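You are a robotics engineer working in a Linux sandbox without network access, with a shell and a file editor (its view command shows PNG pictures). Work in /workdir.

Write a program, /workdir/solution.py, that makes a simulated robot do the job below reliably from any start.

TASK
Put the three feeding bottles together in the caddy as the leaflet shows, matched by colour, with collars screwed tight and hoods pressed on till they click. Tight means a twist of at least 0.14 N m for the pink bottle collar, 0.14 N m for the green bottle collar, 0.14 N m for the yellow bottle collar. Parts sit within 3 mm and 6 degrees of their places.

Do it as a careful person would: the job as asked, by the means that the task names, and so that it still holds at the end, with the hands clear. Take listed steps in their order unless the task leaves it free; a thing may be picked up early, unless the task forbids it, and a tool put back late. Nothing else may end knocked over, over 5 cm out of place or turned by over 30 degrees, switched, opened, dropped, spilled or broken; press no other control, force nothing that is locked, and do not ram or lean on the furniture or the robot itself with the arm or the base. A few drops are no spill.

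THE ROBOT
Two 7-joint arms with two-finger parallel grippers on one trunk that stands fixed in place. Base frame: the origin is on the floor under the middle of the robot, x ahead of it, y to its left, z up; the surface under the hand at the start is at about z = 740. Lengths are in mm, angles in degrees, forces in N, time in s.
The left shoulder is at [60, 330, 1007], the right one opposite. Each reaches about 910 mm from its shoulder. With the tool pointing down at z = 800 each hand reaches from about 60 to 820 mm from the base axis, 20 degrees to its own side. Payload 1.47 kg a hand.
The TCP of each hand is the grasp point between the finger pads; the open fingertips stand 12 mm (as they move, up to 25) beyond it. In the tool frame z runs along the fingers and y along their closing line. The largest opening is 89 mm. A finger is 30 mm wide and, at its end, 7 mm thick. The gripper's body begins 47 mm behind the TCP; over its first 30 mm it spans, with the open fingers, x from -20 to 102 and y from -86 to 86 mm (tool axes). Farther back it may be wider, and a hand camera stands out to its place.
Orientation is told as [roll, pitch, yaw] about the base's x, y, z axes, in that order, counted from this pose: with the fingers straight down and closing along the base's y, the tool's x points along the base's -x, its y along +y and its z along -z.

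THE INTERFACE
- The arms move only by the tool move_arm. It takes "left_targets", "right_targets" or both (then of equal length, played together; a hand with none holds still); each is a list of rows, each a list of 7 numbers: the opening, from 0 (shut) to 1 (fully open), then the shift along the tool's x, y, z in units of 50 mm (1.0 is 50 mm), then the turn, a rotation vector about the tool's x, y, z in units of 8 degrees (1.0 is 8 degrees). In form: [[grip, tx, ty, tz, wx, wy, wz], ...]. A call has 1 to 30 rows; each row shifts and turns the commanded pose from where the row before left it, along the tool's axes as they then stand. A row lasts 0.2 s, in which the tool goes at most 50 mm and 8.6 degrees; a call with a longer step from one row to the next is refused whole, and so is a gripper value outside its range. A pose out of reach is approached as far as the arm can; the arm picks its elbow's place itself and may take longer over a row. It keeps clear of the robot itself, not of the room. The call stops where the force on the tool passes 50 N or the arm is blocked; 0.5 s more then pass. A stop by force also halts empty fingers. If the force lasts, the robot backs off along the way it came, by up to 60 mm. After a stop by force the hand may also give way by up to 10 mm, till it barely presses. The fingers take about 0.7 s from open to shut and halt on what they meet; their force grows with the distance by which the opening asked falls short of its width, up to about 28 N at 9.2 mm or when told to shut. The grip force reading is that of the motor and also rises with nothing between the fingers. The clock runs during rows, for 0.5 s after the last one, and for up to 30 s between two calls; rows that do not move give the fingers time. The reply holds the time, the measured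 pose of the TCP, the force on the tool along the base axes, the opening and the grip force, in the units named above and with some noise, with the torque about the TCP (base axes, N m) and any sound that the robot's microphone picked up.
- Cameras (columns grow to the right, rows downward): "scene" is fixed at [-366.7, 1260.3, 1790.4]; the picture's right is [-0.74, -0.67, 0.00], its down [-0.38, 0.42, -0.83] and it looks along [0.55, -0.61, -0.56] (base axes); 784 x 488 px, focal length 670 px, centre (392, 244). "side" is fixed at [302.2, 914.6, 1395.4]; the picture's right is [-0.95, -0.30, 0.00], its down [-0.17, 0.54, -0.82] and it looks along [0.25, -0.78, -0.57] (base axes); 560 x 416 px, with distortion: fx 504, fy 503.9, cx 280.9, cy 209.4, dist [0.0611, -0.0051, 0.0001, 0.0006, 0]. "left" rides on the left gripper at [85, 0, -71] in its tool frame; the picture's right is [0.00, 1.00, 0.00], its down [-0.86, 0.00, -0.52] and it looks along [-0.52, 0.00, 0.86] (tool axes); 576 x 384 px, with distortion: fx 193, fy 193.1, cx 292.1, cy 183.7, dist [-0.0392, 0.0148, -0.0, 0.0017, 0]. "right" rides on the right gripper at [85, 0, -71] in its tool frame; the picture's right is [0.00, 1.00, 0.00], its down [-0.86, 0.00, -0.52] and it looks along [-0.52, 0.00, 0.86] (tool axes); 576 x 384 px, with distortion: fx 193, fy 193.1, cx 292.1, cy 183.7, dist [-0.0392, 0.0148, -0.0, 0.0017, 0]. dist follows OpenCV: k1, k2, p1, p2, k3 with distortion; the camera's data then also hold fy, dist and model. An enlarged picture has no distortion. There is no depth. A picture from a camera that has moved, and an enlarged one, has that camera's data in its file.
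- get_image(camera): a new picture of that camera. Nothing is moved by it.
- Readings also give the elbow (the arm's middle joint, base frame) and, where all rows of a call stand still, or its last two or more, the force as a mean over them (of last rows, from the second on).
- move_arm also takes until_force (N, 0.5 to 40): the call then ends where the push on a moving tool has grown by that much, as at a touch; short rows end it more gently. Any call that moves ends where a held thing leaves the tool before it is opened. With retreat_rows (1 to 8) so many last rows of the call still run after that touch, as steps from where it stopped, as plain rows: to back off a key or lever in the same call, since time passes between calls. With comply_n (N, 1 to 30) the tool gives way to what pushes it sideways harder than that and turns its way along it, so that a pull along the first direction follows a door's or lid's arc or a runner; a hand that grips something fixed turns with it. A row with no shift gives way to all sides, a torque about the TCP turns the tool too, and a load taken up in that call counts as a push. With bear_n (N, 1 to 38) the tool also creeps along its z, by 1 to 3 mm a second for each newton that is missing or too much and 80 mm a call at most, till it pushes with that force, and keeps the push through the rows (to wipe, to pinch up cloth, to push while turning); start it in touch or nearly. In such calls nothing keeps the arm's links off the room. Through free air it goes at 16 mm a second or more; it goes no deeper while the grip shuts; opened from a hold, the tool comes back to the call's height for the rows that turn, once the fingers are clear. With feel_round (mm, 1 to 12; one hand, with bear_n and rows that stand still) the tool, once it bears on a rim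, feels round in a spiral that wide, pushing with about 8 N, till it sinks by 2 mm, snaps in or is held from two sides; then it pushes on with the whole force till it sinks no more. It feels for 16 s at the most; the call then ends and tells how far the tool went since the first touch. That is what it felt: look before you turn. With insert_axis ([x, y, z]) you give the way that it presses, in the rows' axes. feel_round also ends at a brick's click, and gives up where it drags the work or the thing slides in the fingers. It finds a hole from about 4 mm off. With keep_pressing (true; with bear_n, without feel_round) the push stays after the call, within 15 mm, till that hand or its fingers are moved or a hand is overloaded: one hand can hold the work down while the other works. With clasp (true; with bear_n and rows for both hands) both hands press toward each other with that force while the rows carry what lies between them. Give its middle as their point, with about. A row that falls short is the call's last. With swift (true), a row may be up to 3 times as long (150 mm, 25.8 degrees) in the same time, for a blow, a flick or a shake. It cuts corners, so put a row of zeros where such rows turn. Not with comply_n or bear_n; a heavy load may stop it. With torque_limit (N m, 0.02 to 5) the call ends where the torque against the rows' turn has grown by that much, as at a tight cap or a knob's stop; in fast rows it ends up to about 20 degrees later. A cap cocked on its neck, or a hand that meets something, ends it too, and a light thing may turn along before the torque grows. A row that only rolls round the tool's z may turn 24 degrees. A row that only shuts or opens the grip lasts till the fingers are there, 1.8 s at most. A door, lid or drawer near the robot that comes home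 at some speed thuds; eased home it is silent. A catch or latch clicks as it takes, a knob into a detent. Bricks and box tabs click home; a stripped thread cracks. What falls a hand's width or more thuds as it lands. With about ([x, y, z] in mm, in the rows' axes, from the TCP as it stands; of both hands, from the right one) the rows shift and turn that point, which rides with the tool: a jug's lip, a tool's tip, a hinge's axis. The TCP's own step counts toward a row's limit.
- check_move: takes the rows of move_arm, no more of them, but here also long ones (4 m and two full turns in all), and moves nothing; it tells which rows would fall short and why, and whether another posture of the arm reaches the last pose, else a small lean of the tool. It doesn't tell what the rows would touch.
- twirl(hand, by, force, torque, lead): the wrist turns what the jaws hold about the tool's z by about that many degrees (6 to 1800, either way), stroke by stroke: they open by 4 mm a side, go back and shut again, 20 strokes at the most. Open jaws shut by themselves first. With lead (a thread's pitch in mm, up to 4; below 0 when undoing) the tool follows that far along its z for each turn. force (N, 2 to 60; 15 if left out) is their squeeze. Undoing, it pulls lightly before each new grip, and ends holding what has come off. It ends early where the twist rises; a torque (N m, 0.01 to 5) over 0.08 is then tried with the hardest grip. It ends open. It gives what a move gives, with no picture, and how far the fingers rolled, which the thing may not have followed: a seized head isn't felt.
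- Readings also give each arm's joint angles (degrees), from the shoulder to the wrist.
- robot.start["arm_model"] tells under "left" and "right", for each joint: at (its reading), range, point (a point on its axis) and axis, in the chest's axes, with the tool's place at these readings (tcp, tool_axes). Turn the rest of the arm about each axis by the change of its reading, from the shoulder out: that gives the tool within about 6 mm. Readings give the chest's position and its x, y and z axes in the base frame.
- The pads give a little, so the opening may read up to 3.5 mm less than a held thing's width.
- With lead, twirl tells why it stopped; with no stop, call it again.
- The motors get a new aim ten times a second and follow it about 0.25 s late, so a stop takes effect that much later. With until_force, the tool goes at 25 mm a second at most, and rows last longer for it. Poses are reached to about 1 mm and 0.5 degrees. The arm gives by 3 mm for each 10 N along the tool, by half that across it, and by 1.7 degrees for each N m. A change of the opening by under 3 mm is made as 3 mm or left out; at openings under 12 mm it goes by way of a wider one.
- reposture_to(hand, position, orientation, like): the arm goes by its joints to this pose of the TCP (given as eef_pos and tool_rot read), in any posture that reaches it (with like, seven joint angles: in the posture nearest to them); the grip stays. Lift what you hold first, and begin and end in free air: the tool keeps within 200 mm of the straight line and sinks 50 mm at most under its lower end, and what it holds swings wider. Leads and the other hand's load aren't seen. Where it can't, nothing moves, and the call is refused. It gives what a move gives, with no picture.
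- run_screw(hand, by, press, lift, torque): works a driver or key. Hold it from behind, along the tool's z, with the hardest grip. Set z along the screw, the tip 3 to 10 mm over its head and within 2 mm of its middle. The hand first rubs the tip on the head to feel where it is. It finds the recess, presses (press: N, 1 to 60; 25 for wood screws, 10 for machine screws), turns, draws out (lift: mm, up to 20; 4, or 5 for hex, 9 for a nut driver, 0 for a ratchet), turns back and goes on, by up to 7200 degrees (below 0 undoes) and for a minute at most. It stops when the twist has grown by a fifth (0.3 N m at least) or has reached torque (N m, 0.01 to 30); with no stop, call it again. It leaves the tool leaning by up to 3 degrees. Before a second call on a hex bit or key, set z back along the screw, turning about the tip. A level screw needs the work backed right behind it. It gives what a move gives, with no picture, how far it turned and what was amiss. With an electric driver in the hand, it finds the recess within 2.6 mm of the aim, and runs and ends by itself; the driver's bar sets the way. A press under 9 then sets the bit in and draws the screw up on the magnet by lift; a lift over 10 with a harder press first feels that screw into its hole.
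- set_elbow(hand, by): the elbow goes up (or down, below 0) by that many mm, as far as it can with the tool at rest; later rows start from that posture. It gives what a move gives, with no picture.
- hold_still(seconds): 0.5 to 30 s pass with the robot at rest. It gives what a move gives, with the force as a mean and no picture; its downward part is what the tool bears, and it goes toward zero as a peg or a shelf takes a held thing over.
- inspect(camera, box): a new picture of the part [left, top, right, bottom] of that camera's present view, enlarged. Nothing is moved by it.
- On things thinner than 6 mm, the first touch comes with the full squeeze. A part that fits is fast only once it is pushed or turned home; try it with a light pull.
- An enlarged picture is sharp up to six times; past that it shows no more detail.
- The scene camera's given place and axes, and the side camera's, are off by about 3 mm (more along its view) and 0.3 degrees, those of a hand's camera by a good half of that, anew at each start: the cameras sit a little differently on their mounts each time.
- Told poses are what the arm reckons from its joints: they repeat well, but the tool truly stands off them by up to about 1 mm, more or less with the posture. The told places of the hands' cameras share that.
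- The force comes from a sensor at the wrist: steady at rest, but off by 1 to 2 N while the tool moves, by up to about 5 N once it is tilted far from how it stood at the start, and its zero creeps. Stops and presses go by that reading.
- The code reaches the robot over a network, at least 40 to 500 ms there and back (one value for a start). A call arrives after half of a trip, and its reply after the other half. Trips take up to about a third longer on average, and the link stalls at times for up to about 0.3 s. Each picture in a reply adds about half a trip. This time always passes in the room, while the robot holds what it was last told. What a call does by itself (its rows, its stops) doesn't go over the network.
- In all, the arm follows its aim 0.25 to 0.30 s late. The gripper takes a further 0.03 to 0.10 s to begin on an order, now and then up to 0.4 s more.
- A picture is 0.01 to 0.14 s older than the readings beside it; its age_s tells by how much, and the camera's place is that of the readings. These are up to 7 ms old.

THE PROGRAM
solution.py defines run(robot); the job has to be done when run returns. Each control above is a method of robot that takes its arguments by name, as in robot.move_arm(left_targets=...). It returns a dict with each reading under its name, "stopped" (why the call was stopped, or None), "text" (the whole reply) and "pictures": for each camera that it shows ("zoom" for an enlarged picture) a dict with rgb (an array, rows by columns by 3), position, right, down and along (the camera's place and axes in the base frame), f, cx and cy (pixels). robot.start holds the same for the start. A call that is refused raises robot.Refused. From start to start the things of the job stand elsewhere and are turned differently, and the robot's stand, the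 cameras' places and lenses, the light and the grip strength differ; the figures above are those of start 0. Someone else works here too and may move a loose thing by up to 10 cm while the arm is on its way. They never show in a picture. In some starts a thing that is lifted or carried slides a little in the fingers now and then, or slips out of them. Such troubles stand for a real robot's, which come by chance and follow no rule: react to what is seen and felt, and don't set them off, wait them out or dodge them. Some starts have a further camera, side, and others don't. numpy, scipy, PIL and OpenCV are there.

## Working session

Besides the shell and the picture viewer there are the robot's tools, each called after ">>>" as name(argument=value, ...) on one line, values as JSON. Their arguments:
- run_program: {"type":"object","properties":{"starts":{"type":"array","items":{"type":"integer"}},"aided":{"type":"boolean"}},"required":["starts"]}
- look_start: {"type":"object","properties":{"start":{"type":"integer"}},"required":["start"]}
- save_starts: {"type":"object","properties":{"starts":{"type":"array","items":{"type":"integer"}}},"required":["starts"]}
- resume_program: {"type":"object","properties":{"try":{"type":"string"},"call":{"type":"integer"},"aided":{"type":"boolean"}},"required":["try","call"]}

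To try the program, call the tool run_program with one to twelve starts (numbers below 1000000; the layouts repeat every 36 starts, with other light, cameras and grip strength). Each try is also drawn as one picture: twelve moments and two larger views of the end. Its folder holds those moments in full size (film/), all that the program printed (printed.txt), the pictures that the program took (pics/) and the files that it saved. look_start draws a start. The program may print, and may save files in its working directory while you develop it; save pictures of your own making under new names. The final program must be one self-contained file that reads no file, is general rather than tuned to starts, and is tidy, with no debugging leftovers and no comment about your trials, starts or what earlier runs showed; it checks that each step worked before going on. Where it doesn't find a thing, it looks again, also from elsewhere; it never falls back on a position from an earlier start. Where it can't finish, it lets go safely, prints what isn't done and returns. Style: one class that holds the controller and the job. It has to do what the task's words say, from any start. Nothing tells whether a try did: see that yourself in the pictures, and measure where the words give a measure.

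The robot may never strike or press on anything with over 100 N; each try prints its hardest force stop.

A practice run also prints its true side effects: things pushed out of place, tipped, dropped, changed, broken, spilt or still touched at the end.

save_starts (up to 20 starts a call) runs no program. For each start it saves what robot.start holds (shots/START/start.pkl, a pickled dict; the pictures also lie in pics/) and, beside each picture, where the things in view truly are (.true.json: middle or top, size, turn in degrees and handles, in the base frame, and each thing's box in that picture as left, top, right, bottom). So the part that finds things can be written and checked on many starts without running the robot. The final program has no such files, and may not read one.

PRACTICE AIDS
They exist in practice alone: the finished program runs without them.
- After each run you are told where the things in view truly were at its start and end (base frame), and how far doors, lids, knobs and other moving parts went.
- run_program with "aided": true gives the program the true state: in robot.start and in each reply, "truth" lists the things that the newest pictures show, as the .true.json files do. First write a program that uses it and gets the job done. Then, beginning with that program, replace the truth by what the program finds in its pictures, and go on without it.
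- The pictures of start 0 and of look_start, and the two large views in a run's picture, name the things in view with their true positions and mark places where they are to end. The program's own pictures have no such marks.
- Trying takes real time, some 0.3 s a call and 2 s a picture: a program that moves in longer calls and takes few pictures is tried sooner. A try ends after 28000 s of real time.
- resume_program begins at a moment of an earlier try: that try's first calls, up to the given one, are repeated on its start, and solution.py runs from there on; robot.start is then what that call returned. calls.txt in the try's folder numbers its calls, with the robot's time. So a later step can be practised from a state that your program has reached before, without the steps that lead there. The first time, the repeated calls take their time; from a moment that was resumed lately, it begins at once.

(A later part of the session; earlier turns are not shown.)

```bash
    name = {"tube": "vent tube", "teat": "teat", "bottle": t.colour + " feeding bottle"}.get(t.kind, f"{t.colour} bottle {t.kind}")
    mid = t.foot + t.turn[:, 2] * H[t.kind] / 2
    c = [(mid - u["centre"], u["tilt"]) for u in LOG.truth if u["name"] == name]
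    return min(c, key=lambda e: np.linalg.norm(e[0])) if c else (None, None)


def note_fit(tag, t, score, shown, show=True):
    if show:
        e, tilt = true_of(t)
        note(" ", tag, t.kind, t.colour, t.foot, score, int(shown), *(("ERR", e, tilt) if e is not None else ()))
        snapshot(tag, t)


def snapshot(tag, t):
    j = LOG.job
    LOG.pics.append(dict(tag=tag, call=LOG.calls, pic=LOG.last, thing=altered(t), things=[altered(u) for u in j.showing()], blocks=j.blocks(),
                         white=dict(j.white), mount=dict(j.mount), truth=LOG.truth, pose={h: j.measured(h) for h in SIDES}))


def note_held(j, view):
    part = j.held.part
    fitted, score, shown = j.refit([view], part, [[0, 0, 1, 0, 0, 0]])
    e, tilt = true_of(part)
    note("  held", part.kind, "dz", fitted.foot[2] - part.foot[2], score, int(shown), "o", j.reply[j.held.hand + "_opening"], *(("ERR", e, tilt) if e is not None else ()))
    snapshot("held", part)


def note_survey(j, wanted):
    loose = [t for t in j.things if not t.slot]
    note("SURVEY", len(loose), "of", len(wanted), [(t.kind, t.colour, round(t.score, 2), np.round(t.foot).tolist(), int(tilt_of(t.turn[:, 2]))) for t in loose if t.score < 0.65 or t.turn[2, 2] < 0.9 or t.foot[2] > 741])


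class Spy:
    def __init__(s, r): s.r = r; s.Refused = r.Refused; s.start = r.start
    def __getattr__(s, n):
        def f(**k):
            LOG.calls += 1
            r = getattr(s.r, n)(**k)
            if n == "inspect":
                LOG.truth = r.get("truth") or []
                p = r["pictures"]["zoom"]
                LOG.last = dict({k: v for k, v in p.items() if k != "rgb"}, hand=k["camera"], png=cv2.imencode(".png", p["rgb"])[1])
            extra = [l for l in r["text"].split("\n") if not l.startswith(("time", "left_", "right_", "chest")) and l.strip()] if n == "move_arm" else []
            if extra and not (len(extra) == 1 and "until_force" in k and "push" in extra[0]): note("   >>", str(extra)[:260])
            return r
        return f


def run(robot):
    global print
    real = print
    print = lambda *a: (note("PRINT", *a), real(*a))
    t0 = time.process_time()
    try:
        LOG.job = BottleJob(Spy(robot))
        LOG.job.run()
    except Exception:
        note(traceback.format_exc()); real(traceback.format_exc()[-600:])
    note("cpu", time.process_time() - t0)
    open("log.txt", "w").write("\n".join(LOG.lines) + "\n")
    pickle.dump(LOG.pics, open("looks.pkl", "wb"))
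E
cat > dev/build.py <<'E'
import sys,re
s=''.join(open(f'/workdir/dev/{p}.py').read() for p in ('p1_model','p2_vision','p3_job'))
if 'final' in sys.argv:
    s=''.join(l for l in s.splitlines(True) if not re.match(r'\s*note(_\w+)?\(',l))
else: s+=open('/workdir/dev/debug.py').read()
open('/workdir/solution.py','w').write(s); compile(s,'solution.py','exec'); print(len(s.splitlines()),'lines')
E
python dev/build.py
cat > dev/plans.py <<'E'
# offline planner check on true layouts
import sys,time; sys.path.insert(0,'/workdir/dev'); sys.path.insert(0,'/workdir')
from common import *
import solution as S; from solution import *
LY={3:180,22:180,31:-90}
class R:
    Refused=KeyError
    def __init__(s,st): s.start=st
    def check_move(s,**k): return {'text':'ok'}
def world(s):
    st=load(s); j=BottleJob(R(st)); LOG.job=j
    white={h:table_colour([st['pictures'][h]]) for h in SIDES}
    for t in truth(s):
        n=t['name']
        if 'caddy' in n: j.things+=[altered(new_thing('ring',c,np.array(t['centre'])+(i-1)*95*direction(90,t['yaw'])),slot=c) for i,c in enumerate(COLOURS)]
        elif 'leaf' not in n:
            k,c=('tube','blue') if 'tube' in n else ('teat','yellow') if n=='teat' else (n.split()[-1],n.split()[0])
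            th=new_thing(k,c,t['centre'],*((73,LY[s]) if t['tilt']>45 else (0,0)))
            th.foot[:2]-=th.turn[:2,2]*33; j.things.append(th)
    return j
if __name__=='__main__':
  for s in map(int,sys.argv[1:]):
    j=world(s); t0=time.time(); line=f'{s}: '
    for kind in STEPS:
        slots=list(COLOURS); line+=kind[:3]+' '
        while slots:
            try: p=j.plan(kind,slots)
            except RuntimeError as e: line+='FAIL '; break
            line+=f'{p.hand[0]}{p.tilt}/{p.cost:.0f} '
            p.part.foot=j.seat(kind,p.slot); p.part.turn=np.eye(3); p.part.slot=p.slot; slots.remove(p.slot); j.pose[p.hand]=j.place_pose(p)
            if kind=='collar':
                h,t,a,b=j.work_pose(p.part,SCREW_GRIP,120); line+=f'({h[0]}{t},{a-b:.0f}) '; p.part.foot[2]-=6
    print(line,round(time.time()-t0))
E
python dev/plans.py 0 2 3 11 & python dev/plans.py 19 22 27 31; wait
```

```text
1135 lines
0: bot l0/2 l15/9 l22/12 tub l8/10 r22/11 l22/13 tea l0/0 l0/2 l30/15 col l0/1 (l0,300) l15/9 (l0,300) l22/12 (l30,120) hoo l0/0 l0/3 l22/12  11
2: bot l15/11 l22/15 l30/23 tub r0/1 l8/5 r38/23 tea r0/0 r15/11 l22/13 col r0/0 (l0,300) r15/11 (l8,180) l22/13 (l38,120) hoo l0/1 l8/4 l22/16  11
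3: bot l0/4 l8/5 l22/18 tub r0/0 l15/7 r-30/29 tea r0/0 r0/0 r15/10 col r0/0 (l0,300) r0/0 (r0,300) r8/8 (l0,300) hoo l0/0 r0/1 l0/2  16
11: bot l15/10 l22/17 l55/40 tub l0/0 r22/11 l22/15 tea l0/0 l0/0 l15/9 col l0/0 (l0,300) l15/9 (l8,210) r22/15 (l0,300) hoo l0/0 l0/2 l22/15  11
19: bot l8/4 r8/6 l22/16 tub r0/0 r8/8 l38/21 tea r0/0 r8/4 r30/18 col r0/0 (l0,300) r8/4 (r8,210) r22/13 (r38,120) hoo l0/0 l8/6 l30/15  11
22: bot l0/0 l0/0 l0/0 tub r0/0 r0/0 l46/26 tea r0/0 r0/0 l0/0 col r0/0 (l0,300) r0/0 (r0,300) l22/12 (r0,300) hoo l0/0 l0/0 r8/4  19
27: bot l8/4 l22/18 l38/27 tub r0/4 r30/18 r46/25 tea r0/2 r15/7 l15/8 col r0/3 (r8,240) r15/7 (r15,120) r22/13 (l8,180) hoo l8/4 l22/14 l38/32  11
31: bot l0/0 l8/7 l30/15 tub r8/6 l15/7 r64/24 tea r0/0 r8/6 l15/10 col l0/0 (l0,300) l8/4 (l0,300) l8/4 (l0,300) hoo l0/0 l0/0 l0/1  14
```

```bash
cd /workdir && cat dev/p1_model.py && cat dev/p2_vision.py
```

```text
"""Puts three feeding bottles together in their caddy, in the leaflet's order.

Lengths are in mm, angles in degrees, forces in N. Every part is a solid of revolution; it is
found by fitting its outline to the colours in the hand cameras' pictures.
"""
import functools
import itertools
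from types import SimpleNamespace as Record

import cv2
import numpy as np
from scipy.optimize import minimize
from scipy.spatial import ConvexHull
from scipy.spatial.distance import cdist
from scipy.spatial.transform import Rotation

UP = np.array([0.0, 0.0, 1.0])
TABLE = 740.0
COLOURS = ("pink", "green", "yellow")
STEPS = ("bottle", "tube", "teat", "collar", "hood")
PART_COLOURS = {"tube": "blue", "teat": "yellow"}  # the other parts have their bottle's colour

# Slices from the foot up: (height, radius, height, radius, whether it has the part's colour).
# A "ring" is the coloured mark round a hole of the caddy.
PROFILES = {
    "ring": [(0, 36, 0, 36, 1), (0.2, 31, 0.2, 31, 0)],
    "bottle": [(0, 27, 26, 27, 0), (26, 27, 57, 27, 1), (57, 27, 87, 27, 0), (87, 27, 90, 27, 1),
               (90, 27, 104, 18.5, 0), (104, 18.5, 121, 18.5, 0)],
    "tube": [(0, 4, 45, 4, 1), (45, 14.5, 50, 14.5, 1), (50, 19, 52.5, 19, 1), (52.5, 9, 66, 9, 1)],
    "teat": [(0, 19, 3, 19, 1), (3, 14.5, 15, 13.5, 1), (15, 13.5, 22, 10, 1), (22, 10, 30, 5.5, 1),
             (30, 5.5, 37, 6, 1), (37, 6, 42, 3.5, 1)],
    "collar": [(0, 25.4, 12.4, 25.4, 1), (12.4, 22.7, 20, 22.7, 1), (18.5, 14, 18.5, 14, 0)],
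    "hood": [(0, 25.8, 32, 25.8, 1), (32, 25.8, 42, 22.5, 1), (42, 22.5, 50, 15, 1)],
}
# How far from upright a part's axis can come to rest on the table.
RESTS = {"bottle": (0, 90), "tube": (0, 73), "teat": (0, 109), "collar": (0,), "hood": (0, 90)}
CADDY_TOP, HOLE_PITCH = TABLE + 30, 95.0
RACK_TOP = TABLE + 52
CELL = 2
PLAN = np.stack(np.meshgrid(np.arange(200.0, 1200, CELL), np.arange(-700.0, 700, CELL), [0.0], indexing="ij"), -1)[:, :, 0]

# Colour classes: hue from, hue to, and the saturations between which a pixel begins to count.
HUES = {"pink": (318, 368, 0.15, 0.29), "green": (90, 142, 0.13, 0.25), "yellow": (27, 58, 0.24, 0.38),
        "blue": (198, 240, 0.22, 0.40), "mint": (138, 178, 0.07, 0.15)}


def unit(v):
    return v / max(np.linalg.norm(v), 1e-9)


def direction(tilt, heading):
    t, h = np.radians([tilt, heading])
    return np.array([np.sin(t) * np.cos(h), np.sin(t) * np.sin(h), np.cos(t)])


def bearing(v):
    return np.degrees(np.arctan2(v[1], v[0]))


def tilt_of(axis):
    return np.degrees(np.arccos(np.clip(axis[2], -1, 1)))


def frame_of(axis):
    """The shortest turn that takes the vertical to this axis."""
    return Rotation.from_rotvec(direction(90, bearing(axis) + 90) * tilt_of(axis), degrees=True).as_matrix()


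def pieces_of(profile):
    """A profile's slices as convex sets of points."""
    circle = np.array([direction(90, a) for a in range(0, 360, 12)])
    points = [np.vstack([circle * r0 + UP * z0, circle * r1 + UP * z1]) for z0, r0, z1, r1, _ in profile]
    return np.array(points), [s[4] for s in profile]


def new_thing(kind, colour, xy, tilt=0.0, heading=0.0):
    """A thing at rest; slot is the colour of the hole it has been put in."""
    t = np.radians(tilt)
    lowest = min(z * np.cos(t) - r * np.sin(t) for s in PROFILES[kind] for z, r in (s[:2], s[2:4]))
    z = CADDY_TOP if kind == "ring" else TABLE - lowest
    points, coloured = PIECES[kind]
    return Record(kind=kind, colour=colour, foot=np.array([xy[0], xy[1], z]), turn=frame_of(direction(tilt, heading)),
                  points=points, coloured=coloured, slot=None)


def altered(thing, **changes):
    return Record(**{**vars(thing), **changes})


def middle(thing):
    return thing.foot + thing.turn @ thing.points.mean((0, 1))


def block(xy, heading, corners):
    """A convex obstacle from its corners in its own axes."""
    corners = Rotation.from_euler("z", heading, degrees=True).apply(corners) + [xy[0], xy[1], 0]
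    return Record(corners=corners, planes=np.unique(ConvexHull(corners).equations.round(6), axis=0))


def box_corners(length, width, top):
    return list(itertools.product((-length / 2, length / 2), (-width / 2, width / 2), (TABLE - 30, top)))


PIECES = {kind: pieces_of(profile) for kind, profile in PROFILES.items()}


# ---------------------------------------------------------------- pictures

def new_view(picture, white, mount):
    """A picture as maps of colour classes; mount is how far the camera sits off its told place."""
    axes = np.array([picture["right"], picture["down"], picture["along"]], float)
    rgb = cv2.GaussianBlur(picture["rgb"].astype(np.float32), (0, 0), 0.6) / white.astype(np.float32)
    hue, saturation, value = cv2.split(cv2.cvtColor(rgb, cv2.COLOR_RGB2HSV))
    vivid = np.clip((saturation * value - 0.05) / 0.05, 0, 1)
    maps = {name: vivid * ((hue - h0) % 360 < h1 - h0) * np.clip((saturation - s0) / (s1 - s0), 0, 1)
            for name, (h0, h1, s0, s1) in HUES.items()}
    maps["dark"] = np.clip((0.72 - value) / 0.3, 0, 1) * (1 - vivid)
    maps["pale"] = np.clip((value - 1.25) / 0.2, 0, 1)
    slope = (np.arange(rgb.shape[0])[:, None] - picture["cy"]) / picture["f"]
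    gripper = ((value < 0.45) & (vivid < 0.8) & (slope > 0.03)) | (slope > 0.66)
    return Record(position=np.array(picture["position"]) + mount @ axes, axes=axes, f=picture["f"],
                  centre=np.array([picture["cx"], picture["cy"]]) - 0.5, maps=maps, saturation=saturation,
                  slope=slope, clear=cv2.dilate(gripper.astype(np.uint8), np.ones((3, 3), np.uint8)) == 0)


def project(view, points):
    local = (points - view.position) @ view.axes.T
    return view.centre + view.f * local[..., :2] / np.maximum(local[..., 2:], 10)


def point_at(view, pixel, z):
    ray = np.append((pixel - view.centre) / view.f, 1) @ view.axes
    return view.position + ray * (z - view.position[2]) / min(ray[2], -0.05)


def fill(image, pixels, value):
    outward = pixels - pixels.mean(0)
    pixels = pixels - 0.5 * outward / (np.hypot(*outward.T)[:, None] + 0.5)  # filling adds half a pixel
    hull = cv2.convexHull(np.clip(pixels * 16, -3e5, 3e5).round().astype(np.int32))
    cv2.fillConvexPoly(image, hull, value, shift=4)


def paint(image, view, thing, corner, coloured=1, plain=0):
    """Draws a thing into the part of a view that begins at the given corner, far slices first."""
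    pixels = project(view, thing.points @ thing.turn.T + thing.foot) - corner
    eye = (view.position - thing.foot) @ thing.turn[:, 2]
    for k in np.argsort(-np.abs(thing.points[:, :, 2].mean(1) - eye)):
        fill(image, pixels[k], coloured if thing.coloured[k] else plain)
    return image


def window(view, thing, margin, others=(), blocks=()):
    """The part of a view round a thing, with the pixels that can tell something about it."""
    centre = middle(thing)
    scale = (centre - view.position) @ view.axes[2] / view.f
    if scale * view.f < 30:
        return None
    pixels = project(view, thing.points.reshape(-1, 3) @ thing.turn.T + thing.foot)
    x0, y0 = np.maximum(pixels.min(0) - margin / scale, 0).astype(int)
    x1, y1 = np.minimum(pixels.max(0) + margin / scale, view.clear.shape[::-1]).astype(int)
    if x1 - x0 < 4 or y1 - y0 < 4:
        return None
    part, corner = np.s_[y0:y1, x0:x1], np.array([x0, y0])
    hidden = np.zeros((y1 - y0, x1 - x0), np.uint8)
    distance = np.linalg.norm(centre - view.position)
    others = [t for t in others if t is not thing and (middle(t) - view.position) @ view.axes[2] > 30]
    nearer = [t.kind != "ring" and np.linalg.norm(middle(t) - view.position) < distance for t in others]
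    for other, near in zip(others, nearer):
        if not near and other.colour == thing.colour:
            paint(hidden, view, other, corner)
    paint(hidden, view, thing, corner, 0, 0)
    for other in itertools.compress(others, nearer):
        paint(hidden, view, other, corner, 1, 1)
    for solid in blocks:
        outside = np.array([np.append(p, 1) for p in (view.position, centre)]) @ solid.planes.T > -1
        if not outside.all(0).any():
            fill(hidden, project(view, solid.corners) - corner, 1)
    grown = cv2.dilate(hidden, np.ones((3, 3), np.uint8), iterations=max(1, round(1.2 / scale)))
    return Record(view=view, corner=corner, part=part, scale=scale, colour=view.maps[thing.colour][part],
                  told=(view.clear[part] & (grown == 0)).astype(np.float32))


def windows(views, thing, margin, others=(), blocks=()):
    return [w for w in (window(v, thing, margin, others, blocks) for v in views) if w]


def mask_in(win, thing):
    return paint(np.zeros(win.told.shape, np.uint8), win.view, thing, win.corner)


def likeness(wins, thing):
    """How well a thing's outline agrees with its colour (0 to 1), and how much of it shows (mm2)."""
    common = shown = spill = strong = 0.0
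    for win in wins:
        mask = mask_in(win, thing)
        rim = cv2.distanceTransform(1 - mask, cv2.DIST_L2, 3) * win.scale < 6
        colour = win.colour * win.told * win.scale ** 2
        shown += (mask * win.told).sum() * win.scale ** 2
        common += (mask * colour).sum()
        spill += ((rim - mask) * colour).sum()
        strong += (mask * colour * (win.view.saturation[win.part] > 0.58)).sum()
    score = common / (shown + spill + 30)
    if thing.colour == "yellow" and thing.kind in ("teat", "collar", "hood"):
        score *= 1 if (strong > common / 2) != (thing.kind == "teat") else 0.5
    return score, shown


def fit(wins, thing, ways, stride=3.0):
    """Moves a thing till its outline suits the windows best.

    Each way is six numbers: a shift, and a turn about the thing's middle as a rotation vector."""
    evidence = [cv2.GaussianBlur((2 * w.colour - 1) * w.told, (0, 0), 0.8 / w.scale).astype(np.float32) for w in wins]
    ways, centre = np.array(ways, float), middle(thing)

    def moved(amounts):
        change = amounts @ ways
        turn = Rotation.from_rotvec(change[3:], degrees=True).as_matrix()
        return altered(thing, foot=centre + change[:3] + turn @ (thing.foot - centre), turn=turn @ thing.turn)

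    def misfit(amounts):
        guess = moved(amounts)
        return -sum(float(np.vdot(e, mask_in(w, guess))) * w.scale ** 2 for w, e in zip(wins, evidence))

    best = np.zeros(len(ways))
    for size in (stride, -stride / 3):
        simplex = best + size * np.vstack([np.zeros(len(ways)), np.eye(len(ways))])
        best = minimize(misfit, best, method="Nelder-Mead",
                        options=dict(initial_simplex=simplex, xatol=stride / 40, fatol=np.inf)).x
    return moved(best)


def ways_of(thing):
    """The ways in which a thing can move and still lie on the table as it does."""
    slide = [[1, 0, 0, 0, 0, 0], [0, 1, 0, 0, 0, 0]]
    return slide if abs(thing.turn[2, 2]) > 0.9 else slide + [[0, 0, 0, 0, 0, 2]]


def patches(view, colour, known, blocks):
    """The middles of the patches of a colour that no known thing accounts for."""
    taken = np.zeros(view.clear.shape, np.uint8)
    for thing in known:
        if (middle(thing) - view.position) @ view.axes[2] > 30:
            paint(taken, view, thing, 0, 1, int(thing.kind != "ring"))
    left = (view.maps[colour] > 0.5) & view.clear & (cv2.dilate(taken, np.ones((5, 5), np.uint8)) == 0)
    _, _, stats, middles = cv2.connectedComponentsWithStats(left.astype(np.uint8))
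    found = []
    for area, pixel in zip(stats[1:, cv2.CC_STAT_AREA], middles[1:]):
        spot = point_at(view, pixel, TABLE + 25)
        area *= ((spot - view.position) @ view.axes[2] / view.f) ** 2
        in_block = any((b.planes @ np.append(spot + UP * 10, 1)).max() < -5 for b in blocks)
        if 120 < area < 7000 and 150 < spot[0] < 1150 and abs(spot[1]) < 800 and not in_block:
            found.append(pixel)
    return found


def put_under(view, pixel, thing):
    """Shifts a thing on the table till its coloured part shows at this pixel."""
    z = middle(thing)[2]
    goal = point_at(view, pixel, z)
    thing = altered(thing, foot=thing.foot + goal - middle(thing))
    win = window(view, thing, 2)
    moments = cv2.moments(mask_in(win, thing)) if win else {"m00": 0}
    if moments["m00"]:
        shows = win.corner + np.array([moments["m10"], moments["m01"]]) / moments["m00"]
        thing.foot = thing.foot + goal - point_at(view, shows, z)
    return thing


def search(views, wanted, known, blocks):
    """Finds the wanted (kind, colour) among what the known things leave unexplained."""
    wanted, found = list(wanted), []
    for lying, enough in ((False, 0.62), (True, 0.45)):
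        seen = known + found
        spots = {colour: [(v, p) for v in views for p in patches(v, colour, seen, blocks)]
                 for colour in {colour for _, colour in wanted}}
        guesses = []
        for kind, colour in sorted(set(wanted)):
            rests = [(t, h) for t in RESTS[kind] if lying or not t for h in (range(0, 360, 30) if t else (0,))]
            rough = [put_under(v, p, new_thing(kind, colour, (0, 0), *rest)) for v, p in spots[colour] for rest in rests]
            rough.sort(key=lambda t: -likeness(windows(views, t, 8), t)[0])
            tried = []
            for thing in rough:
                if len(tried) < 2 + wanted.count((kind, colour)) + 2 * lying and not any(
                        np.linalg.norm(thing.foot - t.foot) < 20 and thing.turn[:, 2] @ t.turn[:, 2] > 0.8 for t in tried):
                    tried.append(thing)
                    thing = fit(windows(views, thing, 20, seen, blocks), thing, ways_of(thing))
                    score, shown = likeness(windows(views, thing, 8, seen, blocks), thing)
                    guesses.append((score * min(1, shown / 500), thing))
        for score, thing in sorted(guesses, key=lambda g: -g[0]):
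            apart = all(np.linalg.norm((middle(thing) - middle(t))[:2]) > 22 for t in known + found)
            if score > enough and apart and (thing.kind, thing.colour) in wanted:
                wanted.remove((thing.kind, thing.colour))
                thing.score = score
                found.append(thing)
    return found


def plan_view(views, name, z):
    """How well the views agree (-0.5 to 0.5) that a colour class lies at height z, over the cells of PLAN."""
    total, count = np.zeros((2,) + PLAN.shape[:2], np.float32)
    for view in views:
        pixels = project(view, PLAN + UP * z).astype(np.float32)
        clear = view.clear.astype(np.float32)
        total += cv2.remap((view.maps[name].astype(np.float32) - 0.5) * clear, pixels, None, cv2.INTER_LINEAR)
        count += cv2.remap(clear, pixels, None, cv2.INTER_LINEAR)
    return total / np.maximum(count, 1)


def stencil_scores(image, stencil, heading, reach):
    """How well a stencil suits a plan view at each cell; stencil(x, y) is 1 inside a shape and -1 beside it."""
    x, y = np.meshgrid(*[np.arange(-reach, reach + 1, CELL)] * 2, indexing="ij")
    c, s = direction(90, heading)[:2]
    signs = stencil(c * x + s * y, c * y - s * x)
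    weights = (signs > 0) / (signs > 0).sum() - (signs < 0) / (signs < 0).sum()
    return cv2.filter2D(image, -1, weights.astype(np.float32), borderType=cv2.BORDER_CONSTANT)


def best_place(scores_at, headings):
    """The best score of the plan views that scores_at gives for each heading, with its place and heading."""
    best = (-np.inf, None, None)
    for heading in headings:
        scores = scores_at(heading)
        if scores.max() > best[0]:
            best = scores.max(), PLAN[np.unravel_index(scores.argmax(), scores.shape)], heading
    return best


def find_rings(views):
    """The three coloured rings of the caddy, or nothing."""
    def ring(x, y):
        off = np.abs(np.hypot(x, y) - 33.5)
        return 1.0 * (off < 2.5) - ((off > 5) & (off < 10))

    pink, green, yellow = (stencil_scores(plan_view(views, c, CADDY_TOP), ring, 0, 44) for c in COLOURS)

    def in_a_row(heading):
        pitch = np.round(direction(90, heading)[:2] * HOLE_PITCH / CELL).astype(int)
        return (np.roll(pink, pitch, (0, 1)) + green + np.roll(yellow, -pitch, (0, 1))) / 3

    score, place, heading = best_place(in_a_row, np.arange(0, 360, 1.5))
    note('rings', score, place, heading)
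    if score < 0.2:
        return []
    return [new_thing("ring", colour, place + direction(90, heading) * HOLE_PITCH * (k - 1))
            for k, colour in enumerate(COLOURS)]


def find_fixtures(views):
    """The drying rack and the leaflet's stand as obstacles, as far as they are seen."""
    def rack(x, y):
        return 2.0 * ((np.abs(x) < 22.5) & (np.abs(y) < 100)) - ((np.abs(x) < 35) & (np.abs(y) < 112))

    def stand(x, y):
        return 2.0 * ((np.abs(x - 30) < 30) & (np.abs(y) < 210)) - ((np.abs(x - 22) < 38) & (np.abs(y) < 260))

    blocks = []
    mint, pale = plan_view(views, "mint", RACK_TOP), plan_view(views, "pale", TABLE + 3)
    score, place, heading = best_place(lambda h: stencil_scores(mint, rack, h, 120), range(-30, 31, 3))
    note('rack', score, place, heading)
    if score > 0.25:
        blocks.append(block(place, heading, box_corners(46, 201, RACK_TOP)))
    score, place, heading = best_place(lambda h: stencil_scores(pale, stand, h, 270), range(-20, 21, 2))
    note('leaf', score, place, heading)
    if score > 0.25:
        side = ((-3, TABLE - 5), (150, TABLE + 268), (200, TABLE - 5))
        blocks.append(block(place, heading, [(x, y, z) for x, z in side for y in (-215, 215)]))
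    return blocks


def table_colour(pictures):
    """The colour of the table, which fills most of the upper middle of a survey picture."""
    return np.median(np.concatenate([p["rgb"][120:230, 150:430].reshape(-1, 3) for p in pictures]), 0)


def mount_offset(view, position, frame):
    """How far a hand camera sits off its told place (in its own axes), judged by the wide open fingertips."""
    tips = [list(itertools.product((-14.5, 14.5), (side * 45.3, side * 52.7), (-30, 11.5))) for side in (-1, 1)]
    fingers = Record(kind="fingers", colour="dark", foot=position, turn=frame, points=np.array(tips), coloured=[1, 1])
    win = window(view, fingers, 8)
    win.told = np.ones_like(win.told) * (view.slope[win.part[0]] < 0.4)
    fingers = fit([win], fingers, np.eye(6)[:3], 2.0)
    return view.axes @ (position - fingers.foot), likeness([win], fingers)[0]
```

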